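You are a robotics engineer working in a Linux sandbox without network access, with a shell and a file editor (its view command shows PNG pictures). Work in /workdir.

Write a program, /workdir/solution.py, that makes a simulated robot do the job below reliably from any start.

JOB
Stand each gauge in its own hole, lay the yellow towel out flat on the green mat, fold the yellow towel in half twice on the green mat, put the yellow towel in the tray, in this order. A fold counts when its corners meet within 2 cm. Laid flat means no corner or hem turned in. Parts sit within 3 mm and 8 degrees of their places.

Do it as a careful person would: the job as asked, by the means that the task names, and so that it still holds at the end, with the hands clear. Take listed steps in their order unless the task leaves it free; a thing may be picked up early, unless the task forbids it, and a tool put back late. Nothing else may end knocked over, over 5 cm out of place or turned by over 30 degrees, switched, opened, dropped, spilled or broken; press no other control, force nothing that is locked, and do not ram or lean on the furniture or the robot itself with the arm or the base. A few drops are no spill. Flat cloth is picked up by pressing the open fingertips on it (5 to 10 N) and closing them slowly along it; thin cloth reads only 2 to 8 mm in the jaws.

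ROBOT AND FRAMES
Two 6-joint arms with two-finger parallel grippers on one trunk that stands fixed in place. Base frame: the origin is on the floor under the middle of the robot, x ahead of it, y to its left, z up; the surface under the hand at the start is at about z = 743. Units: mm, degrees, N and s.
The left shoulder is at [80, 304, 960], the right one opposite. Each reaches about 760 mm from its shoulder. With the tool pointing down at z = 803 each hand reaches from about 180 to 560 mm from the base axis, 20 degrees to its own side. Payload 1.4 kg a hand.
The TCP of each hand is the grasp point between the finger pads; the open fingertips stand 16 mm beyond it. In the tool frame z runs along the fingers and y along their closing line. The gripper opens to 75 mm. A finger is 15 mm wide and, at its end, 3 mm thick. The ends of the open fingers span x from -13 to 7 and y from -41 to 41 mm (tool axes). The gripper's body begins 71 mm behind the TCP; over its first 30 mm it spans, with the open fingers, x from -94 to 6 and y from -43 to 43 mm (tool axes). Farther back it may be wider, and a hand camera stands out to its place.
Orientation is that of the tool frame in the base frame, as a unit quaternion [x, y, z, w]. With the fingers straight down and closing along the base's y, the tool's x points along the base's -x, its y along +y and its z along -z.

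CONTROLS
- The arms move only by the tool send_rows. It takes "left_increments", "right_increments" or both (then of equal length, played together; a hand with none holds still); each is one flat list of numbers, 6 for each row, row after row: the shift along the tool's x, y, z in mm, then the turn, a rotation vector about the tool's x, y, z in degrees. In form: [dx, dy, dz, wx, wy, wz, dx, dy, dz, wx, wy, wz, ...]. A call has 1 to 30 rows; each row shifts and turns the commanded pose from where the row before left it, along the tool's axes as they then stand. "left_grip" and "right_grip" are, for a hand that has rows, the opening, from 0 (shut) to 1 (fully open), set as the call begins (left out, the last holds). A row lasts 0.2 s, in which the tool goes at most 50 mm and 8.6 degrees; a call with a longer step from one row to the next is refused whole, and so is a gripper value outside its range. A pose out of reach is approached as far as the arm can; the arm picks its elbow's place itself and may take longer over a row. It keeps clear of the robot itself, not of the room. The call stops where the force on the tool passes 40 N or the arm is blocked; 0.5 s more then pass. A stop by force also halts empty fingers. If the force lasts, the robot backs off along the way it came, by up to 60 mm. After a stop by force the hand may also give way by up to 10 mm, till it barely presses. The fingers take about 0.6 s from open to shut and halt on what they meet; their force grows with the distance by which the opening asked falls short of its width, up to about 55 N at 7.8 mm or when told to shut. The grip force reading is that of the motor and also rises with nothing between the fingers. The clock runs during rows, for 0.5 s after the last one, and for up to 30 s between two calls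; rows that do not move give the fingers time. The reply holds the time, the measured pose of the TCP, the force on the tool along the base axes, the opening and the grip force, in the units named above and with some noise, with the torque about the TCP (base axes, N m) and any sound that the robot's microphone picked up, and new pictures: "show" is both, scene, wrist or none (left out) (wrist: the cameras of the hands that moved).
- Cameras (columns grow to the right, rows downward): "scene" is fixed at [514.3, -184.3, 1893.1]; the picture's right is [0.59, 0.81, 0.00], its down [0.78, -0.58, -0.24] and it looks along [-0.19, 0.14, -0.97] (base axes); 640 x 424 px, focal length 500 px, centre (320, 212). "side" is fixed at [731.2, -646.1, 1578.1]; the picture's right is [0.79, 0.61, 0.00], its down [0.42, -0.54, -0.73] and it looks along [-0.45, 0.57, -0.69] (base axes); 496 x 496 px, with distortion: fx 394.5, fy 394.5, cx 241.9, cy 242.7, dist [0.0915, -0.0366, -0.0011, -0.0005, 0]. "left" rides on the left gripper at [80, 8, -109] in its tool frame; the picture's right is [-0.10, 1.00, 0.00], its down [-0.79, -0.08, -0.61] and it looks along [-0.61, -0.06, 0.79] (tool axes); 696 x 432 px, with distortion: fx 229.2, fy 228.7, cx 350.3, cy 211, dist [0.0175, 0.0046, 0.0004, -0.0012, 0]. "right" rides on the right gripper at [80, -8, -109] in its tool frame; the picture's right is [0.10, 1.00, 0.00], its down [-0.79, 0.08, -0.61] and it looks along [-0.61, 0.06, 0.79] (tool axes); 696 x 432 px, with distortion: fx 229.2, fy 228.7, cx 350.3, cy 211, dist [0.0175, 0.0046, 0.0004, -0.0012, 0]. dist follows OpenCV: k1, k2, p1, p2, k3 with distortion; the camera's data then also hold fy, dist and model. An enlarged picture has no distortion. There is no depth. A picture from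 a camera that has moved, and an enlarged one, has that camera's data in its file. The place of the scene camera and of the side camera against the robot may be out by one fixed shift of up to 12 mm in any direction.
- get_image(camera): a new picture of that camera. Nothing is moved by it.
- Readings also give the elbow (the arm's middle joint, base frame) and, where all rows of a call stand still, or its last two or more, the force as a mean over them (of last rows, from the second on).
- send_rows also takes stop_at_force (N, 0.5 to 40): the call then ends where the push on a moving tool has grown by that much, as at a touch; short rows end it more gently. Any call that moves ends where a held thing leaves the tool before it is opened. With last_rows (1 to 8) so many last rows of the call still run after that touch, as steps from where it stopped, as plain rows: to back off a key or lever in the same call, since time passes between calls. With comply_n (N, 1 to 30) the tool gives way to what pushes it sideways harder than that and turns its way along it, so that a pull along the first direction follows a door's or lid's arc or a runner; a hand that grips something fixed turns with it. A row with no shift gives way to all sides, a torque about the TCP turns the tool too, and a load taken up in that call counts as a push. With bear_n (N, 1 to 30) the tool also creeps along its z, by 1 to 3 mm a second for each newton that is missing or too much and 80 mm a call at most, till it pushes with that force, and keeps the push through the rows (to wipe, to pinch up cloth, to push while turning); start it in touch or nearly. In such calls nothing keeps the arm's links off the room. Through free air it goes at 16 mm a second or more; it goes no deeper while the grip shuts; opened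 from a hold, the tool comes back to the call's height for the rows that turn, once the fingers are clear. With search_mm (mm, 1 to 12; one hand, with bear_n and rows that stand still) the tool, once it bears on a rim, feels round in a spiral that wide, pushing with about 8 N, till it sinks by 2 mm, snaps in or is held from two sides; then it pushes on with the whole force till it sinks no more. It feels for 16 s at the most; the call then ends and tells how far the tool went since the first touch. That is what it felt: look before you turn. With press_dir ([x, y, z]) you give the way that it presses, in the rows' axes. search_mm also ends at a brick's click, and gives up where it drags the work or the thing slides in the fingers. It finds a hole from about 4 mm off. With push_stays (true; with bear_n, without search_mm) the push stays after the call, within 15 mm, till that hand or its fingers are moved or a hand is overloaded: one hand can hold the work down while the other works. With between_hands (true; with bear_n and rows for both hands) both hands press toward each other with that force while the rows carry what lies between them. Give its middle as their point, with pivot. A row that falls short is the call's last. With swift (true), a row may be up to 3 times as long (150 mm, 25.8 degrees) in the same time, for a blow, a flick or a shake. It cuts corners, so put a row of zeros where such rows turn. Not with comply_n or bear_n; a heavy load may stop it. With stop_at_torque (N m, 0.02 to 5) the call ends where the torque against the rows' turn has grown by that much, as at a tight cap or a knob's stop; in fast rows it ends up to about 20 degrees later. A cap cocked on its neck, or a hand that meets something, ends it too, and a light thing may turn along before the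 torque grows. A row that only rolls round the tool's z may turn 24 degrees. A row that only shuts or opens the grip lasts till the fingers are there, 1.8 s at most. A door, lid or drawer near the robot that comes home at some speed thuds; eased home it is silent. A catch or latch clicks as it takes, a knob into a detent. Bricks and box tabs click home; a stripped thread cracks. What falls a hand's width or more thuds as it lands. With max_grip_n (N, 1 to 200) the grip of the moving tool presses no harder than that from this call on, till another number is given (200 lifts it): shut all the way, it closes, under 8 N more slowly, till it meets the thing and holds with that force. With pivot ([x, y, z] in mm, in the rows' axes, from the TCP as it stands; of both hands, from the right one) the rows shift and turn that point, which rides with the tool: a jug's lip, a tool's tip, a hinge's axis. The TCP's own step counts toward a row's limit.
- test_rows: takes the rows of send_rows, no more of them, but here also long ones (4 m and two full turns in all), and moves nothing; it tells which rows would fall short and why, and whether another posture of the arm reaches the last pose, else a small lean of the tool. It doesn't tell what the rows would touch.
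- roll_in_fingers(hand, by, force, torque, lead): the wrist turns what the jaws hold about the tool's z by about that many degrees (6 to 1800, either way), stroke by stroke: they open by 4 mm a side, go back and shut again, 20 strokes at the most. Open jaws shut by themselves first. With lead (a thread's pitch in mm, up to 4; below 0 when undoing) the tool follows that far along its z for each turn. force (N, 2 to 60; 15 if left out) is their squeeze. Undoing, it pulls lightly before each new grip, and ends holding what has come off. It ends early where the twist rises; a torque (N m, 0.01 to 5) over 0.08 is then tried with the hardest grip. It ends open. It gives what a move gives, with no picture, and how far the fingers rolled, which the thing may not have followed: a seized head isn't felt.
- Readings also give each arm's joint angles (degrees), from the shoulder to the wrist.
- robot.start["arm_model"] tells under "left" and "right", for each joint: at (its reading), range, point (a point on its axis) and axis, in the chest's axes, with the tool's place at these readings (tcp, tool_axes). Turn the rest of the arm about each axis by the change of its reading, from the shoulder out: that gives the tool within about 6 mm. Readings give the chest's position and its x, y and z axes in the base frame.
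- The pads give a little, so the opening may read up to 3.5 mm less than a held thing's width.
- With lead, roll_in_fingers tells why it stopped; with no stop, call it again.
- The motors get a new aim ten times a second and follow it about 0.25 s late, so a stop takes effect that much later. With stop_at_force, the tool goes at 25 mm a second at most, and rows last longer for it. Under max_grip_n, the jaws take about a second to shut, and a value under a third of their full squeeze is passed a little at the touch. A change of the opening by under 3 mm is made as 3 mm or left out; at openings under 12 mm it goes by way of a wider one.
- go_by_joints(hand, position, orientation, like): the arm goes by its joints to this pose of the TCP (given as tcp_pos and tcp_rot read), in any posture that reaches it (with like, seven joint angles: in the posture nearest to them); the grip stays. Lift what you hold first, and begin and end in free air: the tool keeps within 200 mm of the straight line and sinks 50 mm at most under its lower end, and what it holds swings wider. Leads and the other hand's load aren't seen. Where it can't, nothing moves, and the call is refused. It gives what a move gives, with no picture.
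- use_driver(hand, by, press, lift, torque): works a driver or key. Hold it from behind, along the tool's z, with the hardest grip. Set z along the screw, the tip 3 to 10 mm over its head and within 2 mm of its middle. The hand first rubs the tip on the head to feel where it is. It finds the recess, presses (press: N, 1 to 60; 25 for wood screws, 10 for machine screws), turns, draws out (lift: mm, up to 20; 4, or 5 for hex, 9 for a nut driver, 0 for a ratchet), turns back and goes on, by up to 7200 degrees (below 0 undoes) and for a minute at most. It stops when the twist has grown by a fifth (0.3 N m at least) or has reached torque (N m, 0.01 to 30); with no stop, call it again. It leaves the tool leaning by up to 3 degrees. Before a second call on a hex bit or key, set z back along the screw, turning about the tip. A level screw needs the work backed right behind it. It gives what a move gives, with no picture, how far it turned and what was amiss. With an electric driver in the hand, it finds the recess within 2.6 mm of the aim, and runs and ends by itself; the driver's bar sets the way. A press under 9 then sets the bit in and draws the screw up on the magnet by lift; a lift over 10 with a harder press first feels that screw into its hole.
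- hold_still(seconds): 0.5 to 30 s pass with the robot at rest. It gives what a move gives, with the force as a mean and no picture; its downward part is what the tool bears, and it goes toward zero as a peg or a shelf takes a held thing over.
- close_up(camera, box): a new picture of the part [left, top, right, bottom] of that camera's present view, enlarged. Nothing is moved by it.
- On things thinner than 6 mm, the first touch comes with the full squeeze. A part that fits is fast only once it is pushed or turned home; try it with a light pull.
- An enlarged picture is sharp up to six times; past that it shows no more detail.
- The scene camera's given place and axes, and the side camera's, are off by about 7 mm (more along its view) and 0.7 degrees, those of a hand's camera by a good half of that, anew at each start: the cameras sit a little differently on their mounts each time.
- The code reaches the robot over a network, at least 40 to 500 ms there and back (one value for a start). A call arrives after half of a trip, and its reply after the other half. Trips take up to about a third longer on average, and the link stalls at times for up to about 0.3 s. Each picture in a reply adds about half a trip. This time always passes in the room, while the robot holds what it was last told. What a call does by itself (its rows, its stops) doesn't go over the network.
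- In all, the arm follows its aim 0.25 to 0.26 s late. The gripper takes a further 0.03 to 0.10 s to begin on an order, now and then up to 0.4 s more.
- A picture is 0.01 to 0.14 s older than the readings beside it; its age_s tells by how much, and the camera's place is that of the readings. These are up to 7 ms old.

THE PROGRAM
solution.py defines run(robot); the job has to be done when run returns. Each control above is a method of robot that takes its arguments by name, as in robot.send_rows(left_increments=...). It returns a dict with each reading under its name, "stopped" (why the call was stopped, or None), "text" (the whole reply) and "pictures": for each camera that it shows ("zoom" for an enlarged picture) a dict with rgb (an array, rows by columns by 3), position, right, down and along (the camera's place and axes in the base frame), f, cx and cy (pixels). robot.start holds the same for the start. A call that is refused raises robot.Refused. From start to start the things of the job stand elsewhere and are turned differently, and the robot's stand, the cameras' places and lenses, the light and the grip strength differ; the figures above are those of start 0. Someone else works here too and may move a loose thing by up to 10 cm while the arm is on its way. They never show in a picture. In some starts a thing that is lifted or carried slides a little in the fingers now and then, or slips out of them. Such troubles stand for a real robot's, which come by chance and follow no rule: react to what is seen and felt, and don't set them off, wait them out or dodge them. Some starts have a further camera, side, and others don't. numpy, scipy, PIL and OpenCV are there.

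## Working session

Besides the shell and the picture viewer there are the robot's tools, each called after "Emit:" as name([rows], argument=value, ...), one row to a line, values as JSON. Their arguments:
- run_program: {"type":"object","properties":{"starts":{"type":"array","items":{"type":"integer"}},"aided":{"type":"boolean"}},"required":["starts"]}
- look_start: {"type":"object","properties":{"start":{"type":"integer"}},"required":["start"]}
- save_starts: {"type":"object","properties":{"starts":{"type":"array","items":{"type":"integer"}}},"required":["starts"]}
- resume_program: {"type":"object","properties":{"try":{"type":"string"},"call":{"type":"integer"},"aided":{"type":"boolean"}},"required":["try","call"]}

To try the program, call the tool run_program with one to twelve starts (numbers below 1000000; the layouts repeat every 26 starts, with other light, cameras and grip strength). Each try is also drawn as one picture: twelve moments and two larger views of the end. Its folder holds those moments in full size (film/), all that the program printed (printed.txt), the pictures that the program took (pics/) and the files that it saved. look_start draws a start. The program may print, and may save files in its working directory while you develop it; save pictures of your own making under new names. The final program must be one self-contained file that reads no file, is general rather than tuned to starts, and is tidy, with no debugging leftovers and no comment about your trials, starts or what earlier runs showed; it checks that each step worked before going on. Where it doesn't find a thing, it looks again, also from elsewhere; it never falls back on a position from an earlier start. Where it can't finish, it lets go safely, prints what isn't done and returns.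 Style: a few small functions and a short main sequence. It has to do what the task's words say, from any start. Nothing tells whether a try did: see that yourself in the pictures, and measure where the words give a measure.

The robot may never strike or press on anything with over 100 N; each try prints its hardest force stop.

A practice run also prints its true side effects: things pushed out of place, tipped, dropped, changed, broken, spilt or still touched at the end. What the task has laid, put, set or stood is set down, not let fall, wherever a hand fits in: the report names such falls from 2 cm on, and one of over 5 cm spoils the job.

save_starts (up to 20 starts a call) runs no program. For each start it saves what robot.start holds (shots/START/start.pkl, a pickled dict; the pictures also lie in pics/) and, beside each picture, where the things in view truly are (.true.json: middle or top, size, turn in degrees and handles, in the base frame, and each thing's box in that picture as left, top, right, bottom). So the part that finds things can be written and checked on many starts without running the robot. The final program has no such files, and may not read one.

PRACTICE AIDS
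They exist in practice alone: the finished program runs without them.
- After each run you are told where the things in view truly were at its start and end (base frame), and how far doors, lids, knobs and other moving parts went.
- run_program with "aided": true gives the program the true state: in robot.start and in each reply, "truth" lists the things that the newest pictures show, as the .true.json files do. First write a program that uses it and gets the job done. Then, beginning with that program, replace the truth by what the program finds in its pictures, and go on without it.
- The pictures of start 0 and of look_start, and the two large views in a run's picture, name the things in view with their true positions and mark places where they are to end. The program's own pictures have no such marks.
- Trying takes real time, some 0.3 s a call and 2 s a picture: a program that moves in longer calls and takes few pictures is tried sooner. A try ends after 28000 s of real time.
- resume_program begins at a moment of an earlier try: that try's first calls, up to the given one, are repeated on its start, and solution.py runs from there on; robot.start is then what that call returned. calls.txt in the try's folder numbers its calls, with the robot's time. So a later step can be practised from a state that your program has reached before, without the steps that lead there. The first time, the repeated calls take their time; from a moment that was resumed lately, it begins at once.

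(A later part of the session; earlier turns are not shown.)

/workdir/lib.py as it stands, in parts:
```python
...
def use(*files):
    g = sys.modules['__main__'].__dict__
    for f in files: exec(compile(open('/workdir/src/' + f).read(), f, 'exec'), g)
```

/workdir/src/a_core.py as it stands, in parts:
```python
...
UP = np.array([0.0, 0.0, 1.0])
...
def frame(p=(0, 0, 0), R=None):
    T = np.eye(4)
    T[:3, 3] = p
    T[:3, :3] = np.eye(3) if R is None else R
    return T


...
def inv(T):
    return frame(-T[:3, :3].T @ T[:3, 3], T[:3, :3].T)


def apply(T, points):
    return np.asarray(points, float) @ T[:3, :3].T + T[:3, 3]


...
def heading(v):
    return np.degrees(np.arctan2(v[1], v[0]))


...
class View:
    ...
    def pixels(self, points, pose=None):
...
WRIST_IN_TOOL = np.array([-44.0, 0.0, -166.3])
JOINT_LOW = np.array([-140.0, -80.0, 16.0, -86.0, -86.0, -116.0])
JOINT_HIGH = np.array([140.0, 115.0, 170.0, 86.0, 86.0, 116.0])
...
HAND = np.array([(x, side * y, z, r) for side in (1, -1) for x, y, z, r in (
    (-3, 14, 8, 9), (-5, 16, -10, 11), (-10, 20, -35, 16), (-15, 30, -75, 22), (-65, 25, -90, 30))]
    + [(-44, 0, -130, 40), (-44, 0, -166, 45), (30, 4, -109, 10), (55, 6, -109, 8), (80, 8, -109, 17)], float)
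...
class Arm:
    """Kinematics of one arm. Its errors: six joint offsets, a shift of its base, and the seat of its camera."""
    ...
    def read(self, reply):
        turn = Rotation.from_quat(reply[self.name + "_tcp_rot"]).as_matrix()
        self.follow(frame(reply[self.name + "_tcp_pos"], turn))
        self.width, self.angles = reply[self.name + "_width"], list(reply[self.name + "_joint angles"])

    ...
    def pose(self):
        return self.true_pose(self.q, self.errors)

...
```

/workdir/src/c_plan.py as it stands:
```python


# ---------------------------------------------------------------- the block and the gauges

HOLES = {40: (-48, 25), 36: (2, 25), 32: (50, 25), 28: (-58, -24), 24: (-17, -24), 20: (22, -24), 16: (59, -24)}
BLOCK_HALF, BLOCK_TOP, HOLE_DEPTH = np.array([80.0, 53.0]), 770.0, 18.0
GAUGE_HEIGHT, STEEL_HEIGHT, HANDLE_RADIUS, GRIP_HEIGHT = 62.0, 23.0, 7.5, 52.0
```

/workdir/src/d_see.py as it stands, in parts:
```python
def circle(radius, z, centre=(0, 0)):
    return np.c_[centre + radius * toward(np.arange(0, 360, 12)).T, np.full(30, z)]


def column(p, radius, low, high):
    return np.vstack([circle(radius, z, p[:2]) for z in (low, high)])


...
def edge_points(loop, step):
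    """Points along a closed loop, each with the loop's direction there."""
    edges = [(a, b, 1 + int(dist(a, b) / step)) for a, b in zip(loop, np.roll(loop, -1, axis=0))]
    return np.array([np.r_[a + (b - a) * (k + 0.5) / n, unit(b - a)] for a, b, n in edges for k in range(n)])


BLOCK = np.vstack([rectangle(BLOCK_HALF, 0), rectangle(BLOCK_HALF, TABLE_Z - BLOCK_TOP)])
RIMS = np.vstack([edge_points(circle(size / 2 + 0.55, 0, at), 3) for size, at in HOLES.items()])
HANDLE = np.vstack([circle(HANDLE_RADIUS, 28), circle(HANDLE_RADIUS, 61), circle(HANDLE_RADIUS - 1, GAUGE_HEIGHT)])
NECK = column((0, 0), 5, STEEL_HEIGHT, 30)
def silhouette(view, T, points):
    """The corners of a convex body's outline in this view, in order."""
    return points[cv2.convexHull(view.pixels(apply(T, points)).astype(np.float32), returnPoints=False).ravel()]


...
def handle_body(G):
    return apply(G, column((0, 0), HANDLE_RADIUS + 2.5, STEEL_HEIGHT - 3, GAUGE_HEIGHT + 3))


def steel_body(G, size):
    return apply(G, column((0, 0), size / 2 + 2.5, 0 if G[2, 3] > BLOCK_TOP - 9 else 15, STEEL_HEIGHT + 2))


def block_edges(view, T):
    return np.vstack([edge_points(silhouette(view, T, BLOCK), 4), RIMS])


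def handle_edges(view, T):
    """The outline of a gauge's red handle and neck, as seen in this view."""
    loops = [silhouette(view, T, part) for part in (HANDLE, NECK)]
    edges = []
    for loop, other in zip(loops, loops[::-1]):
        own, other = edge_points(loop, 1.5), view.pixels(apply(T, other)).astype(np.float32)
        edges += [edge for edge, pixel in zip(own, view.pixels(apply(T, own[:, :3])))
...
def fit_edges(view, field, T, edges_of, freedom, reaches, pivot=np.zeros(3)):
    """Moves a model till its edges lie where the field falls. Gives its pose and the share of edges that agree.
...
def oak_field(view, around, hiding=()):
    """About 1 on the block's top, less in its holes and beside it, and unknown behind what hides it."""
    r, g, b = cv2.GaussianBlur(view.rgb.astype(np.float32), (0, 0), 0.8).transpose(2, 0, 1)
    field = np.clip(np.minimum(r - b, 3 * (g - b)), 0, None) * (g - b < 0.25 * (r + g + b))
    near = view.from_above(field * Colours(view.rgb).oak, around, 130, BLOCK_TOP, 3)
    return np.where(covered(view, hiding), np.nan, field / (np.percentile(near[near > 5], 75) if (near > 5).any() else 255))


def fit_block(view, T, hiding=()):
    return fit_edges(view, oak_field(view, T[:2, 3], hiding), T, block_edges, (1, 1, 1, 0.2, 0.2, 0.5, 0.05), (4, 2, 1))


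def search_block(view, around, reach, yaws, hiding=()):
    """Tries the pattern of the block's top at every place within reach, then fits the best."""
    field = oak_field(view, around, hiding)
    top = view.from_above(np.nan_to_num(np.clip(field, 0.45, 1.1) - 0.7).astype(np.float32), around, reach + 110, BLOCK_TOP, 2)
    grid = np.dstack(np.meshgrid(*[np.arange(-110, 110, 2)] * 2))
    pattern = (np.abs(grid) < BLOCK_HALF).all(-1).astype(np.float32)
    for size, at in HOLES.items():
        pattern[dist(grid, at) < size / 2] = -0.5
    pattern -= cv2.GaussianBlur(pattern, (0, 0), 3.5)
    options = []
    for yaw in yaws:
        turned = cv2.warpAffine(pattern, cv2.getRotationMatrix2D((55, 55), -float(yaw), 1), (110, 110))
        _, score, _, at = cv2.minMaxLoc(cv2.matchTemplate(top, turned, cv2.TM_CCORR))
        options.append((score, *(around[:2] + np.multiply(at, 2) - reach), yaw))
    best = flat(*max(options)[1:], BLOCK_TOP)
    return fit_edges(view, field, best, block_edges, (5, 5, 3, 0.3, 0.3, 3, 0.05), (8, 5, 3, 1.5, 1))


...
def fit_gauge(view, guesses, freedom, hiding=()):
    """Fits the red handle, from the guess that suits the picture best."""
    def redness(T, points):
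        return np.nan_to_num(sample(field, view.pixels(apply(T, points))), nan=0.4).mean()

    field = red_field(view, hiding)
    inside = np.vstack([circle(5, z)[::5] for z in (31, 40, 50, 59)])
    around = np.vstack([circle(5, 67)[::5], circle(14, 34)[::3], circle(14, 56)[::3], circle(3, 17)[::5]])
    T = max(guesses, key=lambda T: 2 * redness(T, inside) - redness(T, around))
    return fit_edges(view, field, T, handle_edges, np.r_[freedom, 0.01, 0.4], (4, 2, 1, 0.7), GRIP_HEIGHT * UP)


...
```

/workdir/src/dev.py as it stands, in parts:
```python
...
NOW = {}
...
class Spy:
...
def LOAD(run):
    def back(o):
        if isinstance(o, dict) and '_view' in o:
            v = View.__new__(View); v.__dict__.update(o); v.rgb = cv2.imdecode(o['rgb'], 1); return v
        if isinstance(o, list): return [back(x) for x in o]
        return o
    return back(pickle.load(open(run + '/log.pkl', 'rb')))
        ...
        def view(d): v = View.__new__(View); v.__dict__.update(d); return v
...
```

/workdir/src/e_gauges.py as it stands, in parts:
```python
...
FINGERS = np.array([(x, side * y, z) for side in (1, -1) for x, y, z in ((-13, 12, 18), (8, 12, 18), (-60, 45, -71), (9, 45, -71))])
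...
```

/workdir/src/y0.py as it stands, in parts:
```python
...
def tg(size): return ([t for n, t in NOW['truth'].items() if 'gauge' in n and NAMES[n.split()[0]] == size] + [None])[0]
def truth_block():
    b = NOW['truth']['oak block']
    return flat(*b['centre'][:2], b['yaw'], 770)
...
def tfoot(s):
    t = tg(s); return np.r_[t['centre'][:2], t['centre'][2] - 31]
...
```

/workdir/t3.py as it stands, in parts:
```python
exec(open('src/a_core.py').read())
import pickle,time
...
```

```bash
cd /workdir; python3 - <<'E'
s=open('src/a_core.py').read()
s=s.replace("JOINT_LOW = np.array([-140.0, -80.0, 16.0,","JOINT_LOW = np.array([-140.0, -80.0, 29.0,")
s=s.replace("(-3, 14, 8, 9), (-5, 16, -10, 11),","(3, 14, 12, 5), (-9, 14, 12, 5), (-5, 16, -5, 11),")
open('src/a_core.py','w').write(s)

s=open('src/d_see.py').read()
s=s.replace('''RIMS = np.vstack([edge_points(circle(size / 2 + 0.55, 0, at), 3) for size, at in HOLES.items()])
''','')
s=s.replace('''def block_edges(view, T):
    return np.vstack([edge_points(silhouette(view, T, BLOCK), 4), RIMS])
''','''def block_edges(view, T):
    """The outline of the block, and the rims of its holes or of the gauges that stand in them."""
    edges = [edge_points(silhouette(view, T, BLOCK), 4)]
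    for size, at in HOLES.items():
        r, g, _ = view.rgb[tuple(np.clip(np.int32(view.pixels(apply(T, column(at, 4, 16, 34)))), 0,
                                         np.array(view.rgb.shape[1::-1]) - 1).T[::-1])].T
        filled = np.mean(r > 2.0 * g) > 0.7
        edges.append(edge_points(circle(size / 2, 5, at) if filled else circle(size / 2 + 0.55, 0, at), 3))
    return np.vstack(edges)
''')
s=s.replace('''def fit_block(view, T, hiding=()):
    return fit_edges(view, oak_field(view, T[:2, 3], hiding), T, block_edges, (1, 1, 1, 0.2, 0.2, 0.5, 0.05), (4, 2, 1))
''','''def fit_block(view, T, hiding=()):
    return fit_edges(view, oak_field(view, T[:2, 3], hiding), T, block_edges, (1, 1, 0.2, 0.03, 0.03, 0.1, 0.05), (3, 2, 1))
''')
s=s.replace("(5, 5, 3, 0.3, 0.3, 3, 0.05), (8, 5, 3, 1.5, 1))","(5, 5, 0.2, 0.03, 0.03, 3, 0.05), (8, 5, 3, 1.5, 1))")
s=s.replace('''    return fit_edges(view, field, T, handle_edges, np.r_[freedom, 0.01, 0.4], (4, 2, 1, 0.7), GRIP_HEIGHT * UP)
''','''    fits = [fit_edges(view, field, T @ frame(slid * UP), handle_edges, np.r_[freedom, 0.01, 0.4], (4, 2, 1, 0.7),
                      GRIP_HEIGHT * UP) for slid in (0, 5, -5)]
    return max(fits, key=lambda fit: fit[1])
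''')
open('src/d_see.py','w').write(s)
E
cat > t32.py <<'E'
from lib import *
use('a_core.py','b_calib.py','c_plan.py','d_see.py','e_gauges.py','dev.py','y0.py')
for s in map(int,sys.argv[1:]):
    L=LOAD('runs/023_start%d'%s); last=None; seen=set(); cur=None
    for tag,t,th,T in L:
        if tag not in('both','block'): continue
        v=[x for x in th if isinstance(x,View)][0]; B=[x for x in th if isinstance(x,np.ndarray)][0]
        NOW['truth']=T; n=sum(tg(k)['centre'][2]>778 for k in HOLES if tg(k))
        if tag=='block':
            last=None
            if n in seen: continue
            seen.add(n); cur,sh=search_block(v,B[:2,3],30,range(0,360,4))
            print(s,t,'block',n,'%.2f'%sh,cur[:3,3]-truth_block()[:3,3],'old',B[:3,3]-truth_block()[:3,3]); continue
        size=th[0]; G=th[-1]; first=size!=last; last=size
        if (size,first) in seen and (size,0,0) in seen: continue
        seen.add((size,first) if (size,first) not in seen else (size,0,0))
        off=cur[:3,3]-truth_block()[:3,3]; P={k:frame(tfoot(k)+off) for k in HOLES if tg(k) and k!=size}
        hid=[handle_body(S) for S in P.values()]+[steel_body(S,k) for k,S in P.items() if S[2,3]<746]+[handle_body(G),steel_body(G,size),apply(v.pose@inv(Arm('left',pickle.load(open('shots/%d/start.pkl'%s,'rb'))).mount),FINGERS)]
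        B2,sh=search_block(v,cur[:2,3],14,[heading(cur[:,0])],hid) if first else fit_block(v,cur,hid)
        if sh>.4: cur=B2
        h=np.r_[HOLES[size],0]
        print(s,t,'  both',size,n,'%.2f'%sh,apply(B2,h)-apply(truth_block(),h),'old',apply(B,h)-apply(truth_block(),h))
E
python3 t32.py 11 0 3 4 2>&1 | cut -c1-100
```

```text
11 23 37s block 0 0.77 [3.3 0.9 0.8] old [2.8 1.  1.4]
11 43 65s   both 32 1 0.56 [5.6 1.7 2.5] old [5.3 1.6 2.8]
11 45 67s   both 32 1 0.80 [1.9 2.2 1.6] old [2.6 2.3 0.7]
11 47 70s   both 32 1 0.86 [1.6 1.  0.8] old [2.  1.1 0.4]
11 63 102s   both 40 2 0.70 [2.8 3.4 0.9] old [2.4 3.4 1.7]
11 65 104s   both 40 2 0.78 [2.1 3.5 1.1] old [2.  3.5 1.4]
11 67 107s   both 40 2 0.84 [1.8 2.3 0.8] old [1.8 2.2 1. ]
11 81 135s   both 36 3 0.58 [2.9 1.4 1.3] old [2.9 1.4 1.6]
11 83 138s   both 36 3 0.60 [2.1 2.6 0.9] old [2.3 2.6 0.7]
11 85 141s   both 36 3 0.65 [1.4 2.8 0.8] old [1.5 2.7 0.8]
11 99 170s   both 16 4 0.64 [2.7 1.  0.8] old [2.7 0.9 0.7]
11 101 173s   both 16 4 0.54 [1.9 0.3 0.4] old [2.1 0.3 0.1]
11 103 176s   both 16 4 0.54 [2.3 0.8 0.7] old [2.3 0.8 0.5]
11 117 207s   both 28 5 0.48 [3.  2.4 0.3] old [2.6 2.3 0.9]
11 119 210s   both 28 5 0.44 [2.  2.3 0.7] old [ 5.3  1.3 -2.9]
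11 121 213s   both 28 5 0.49 [1.3 2.  0.6] old [ 5.   0.3 -3.5]
11 137 246s   both 20 6 0.34 [3.3 2.8 0. ] old [ 3.8  3.2 -1.3]
11 139 248s   both 20 6 0.54 [ 3.5  2.9 -0.2] old [ 4.   2.8 -1. ]
11 141 251s   both 20 6 0.48 [ 3.9  3.2 -0.3] old [ 4.1  3.2 -0.6]
11 155 282s   both 24 7 0.53 [2.4 2.8 0.5] old [2.4 3.  0.2]
11 157 285s   both 24 7 0.54 [2.  3.1 0.7] old [ 2.3 -1.3  0.5]
11 167 302s block 6 0.27 [3.6 0.8 0.4] old [1.8 0.7 6.6]
11 186 327s   both 24 7 0.42 [2.7 3.1 0.2] old [ 3.   3.4 -0.3]
0 23 30s block 0 0.65 [-1.6  0.7 -1.2] old [ 0.1  0.4 -2.9]
0 39 46s   both 16 1 0.98 [1.6 0.5 0.6] old [1.6 0.5 0.7]
0 41 49s   both 16 1 0.99 [0.4 2.5 0.7] old [0.4 2.6 0.7]
0 43 51s   both 16 1 0.99 [0.2 2.5 0.4] old [0.3 2.5 0.3]
0 57 78s   both 32 2 0.90 [1.7 0.2 0.3] old [1.5 0.3 0.7]
0 59 81s   both 32 2 0.93 [1.  1.  0.3] old [1.  1.  0.3]
0 61 83s   both 32 2 0.98 [1.2 1.3 0.5] old [1.  1.3 0.9]
0 75 111s   both 20 3 0.80 [ 2.5 -0.6  0.2] old [ 2.4 -0.6  0.3]
0 77 113s   both 20 3 0.85 [ 1.6 -0.4  0.4] old [ 1.6 -0.3  0.5]
0 79 115s   both 20 3 0.86 [ 1.4 -0.7  0.1] old [ 1.4 -0.6  0.1]
0 93 140s   both 36 4 0.93 [ 1.5 -0.1  0.2] old [ 1.4 -0.1  0.3]
0 95 143s   both 36 4 0.97 [0.8 2.4 0.5] old [0.8 2.4 0.5]
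0 97 145s   both 36 4 0.97 [1.6 0.3 0.4] old [1.6 0.3 0.5]
0 120 185s block 4 0.28 [-5.4  3.7 -0.5] old [ 2.4  2.  -7.9]
3 23 36s block 0 0.79 [-0.8  3.  -1. ] old [-0.6  2.9 -1.3]
3 44 65s   both 16 1 0.90 [0.6 3.4 0.1] old [-0.4  3.3  1. ]
3 46 68s   both 16 1 0.67 [ 0.4  3.3 -0.2] old [-0.4  3.5  0.8]
3 48 71s   both 16 1 0.72 [ 0.1  3.3 -0.1] old [-0.8  3.4  1. ]
3 66 107s   both 20 2 0.48 [0.1 4.3 0.5] old [-0.9  2.9  1.4]
3 68 110s   both 20 2 0.66 [-2.6  0.2  0.8] old [-2.5  0.6  0.7]
3 70 113s   both 20 2 0.47 [-1.6 -0.1  0.8] old [  2.  -16.9   1.3]
3 80 134s block 1 0.73 [-1.4  3.6 -1.1] old [-1.1  3.5 -1.4]
4 23 30s block 0 0.76 [-1.3  1.5 -1. ] old [-0.5  1.5 -1.7]
4 41 49s   both 28 1 0.67 [4.1 2.2 1.3] old [2.6 2.2 2.4]
4 43 52s   both 28 1 0.70 [ 4.9 -1.4  1.8] old [ 4.5 -1.4  2.4]
4 45 53s   both 28 1 0.75 [ 4.7 -1.6  2. ] old [ 4.8 -1.6  2.4]
4 59 79s   both 40 2 0.54 [6.  0.9 0.5] old [3.4 0.8 2. ]
4 61 81s   both 40 2 0.45 [3.7 2.  1.4] old [3.2 2.4 2.1]
4 63 83s   both 40 2 0.53 [3.9 2.2 1.8] old [4.3 2.3 1.8]
4 84 113s block 2 0.78 [ 1.2 -0.1  0.8] old [ 0.3 -0.   1.6]
```

```bash
cd /workdir; sed -i 's/(1, 1, 0.2, 0.03, 0.03, 0.1, 0.05)/(1, 1, 0.3, 0.1, 0.1, 0.1, 0.05)/; s/(5, 5, 0.2, 0.03, 0.03, 3, 0.05)/(5, 5, 0.4, 0.2, 0.2, 3, 0.05)/' src/d_see.py; cat > t33.py <<'E'
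from lib import *
use('a_core.py','b_calib.py','c_plan.py','d_see.py','e_gauges.py','dev.py','y0.py')
from mont import mont
ims=[]
for s,c in ((11,'167'),(0,'120')):
    for tag,t,th,T in LOAD('runs/023_start%d'%s):
        if t.split()[0]==c:
            v,B=th; NOW['truth']=T
            cur,sh=search_block(v,B[:2,3],30,range(0,360,4)); print(sh,cur[:3,3]-truth_block()[:3,3])
            im=cv2.resize(v.rgb[:,:,::-1],None,fx=2,fy=2); f=cv2.resize(np.uint8(np.clip(oak_field(v,B[:2,3]),0,1.3)*190),None,fx=2,fy=2)
            P=v.pixels(apply(cur,block_edges(v,cur)[:,:3]))*2+.5
            for p in P: cv2.circle(im,tuple(np.int32(p)),1,(255,0,0),-1)
            x0,y0=np.maximum(np.int32(P.min(0))-40,0); x1,y1=np.int32(P.max(0))+40
            ims+=[im[y0:y1,x0:x1],cv2.cvtColor(f,8)[y0:y1,x0:x1]]
cv2.imwrite('v/a.png',np.vstack([np.hstack([cv2.resize(i,(640,440)) for i in ims[k:k+2]]) for k in (0,2)]))
E
python3 t33.py
```

```text
0.37610619469026546 [3.  0.7 1.4]
0.4730290456431535 [-4.6  4.1 -1.5]
```

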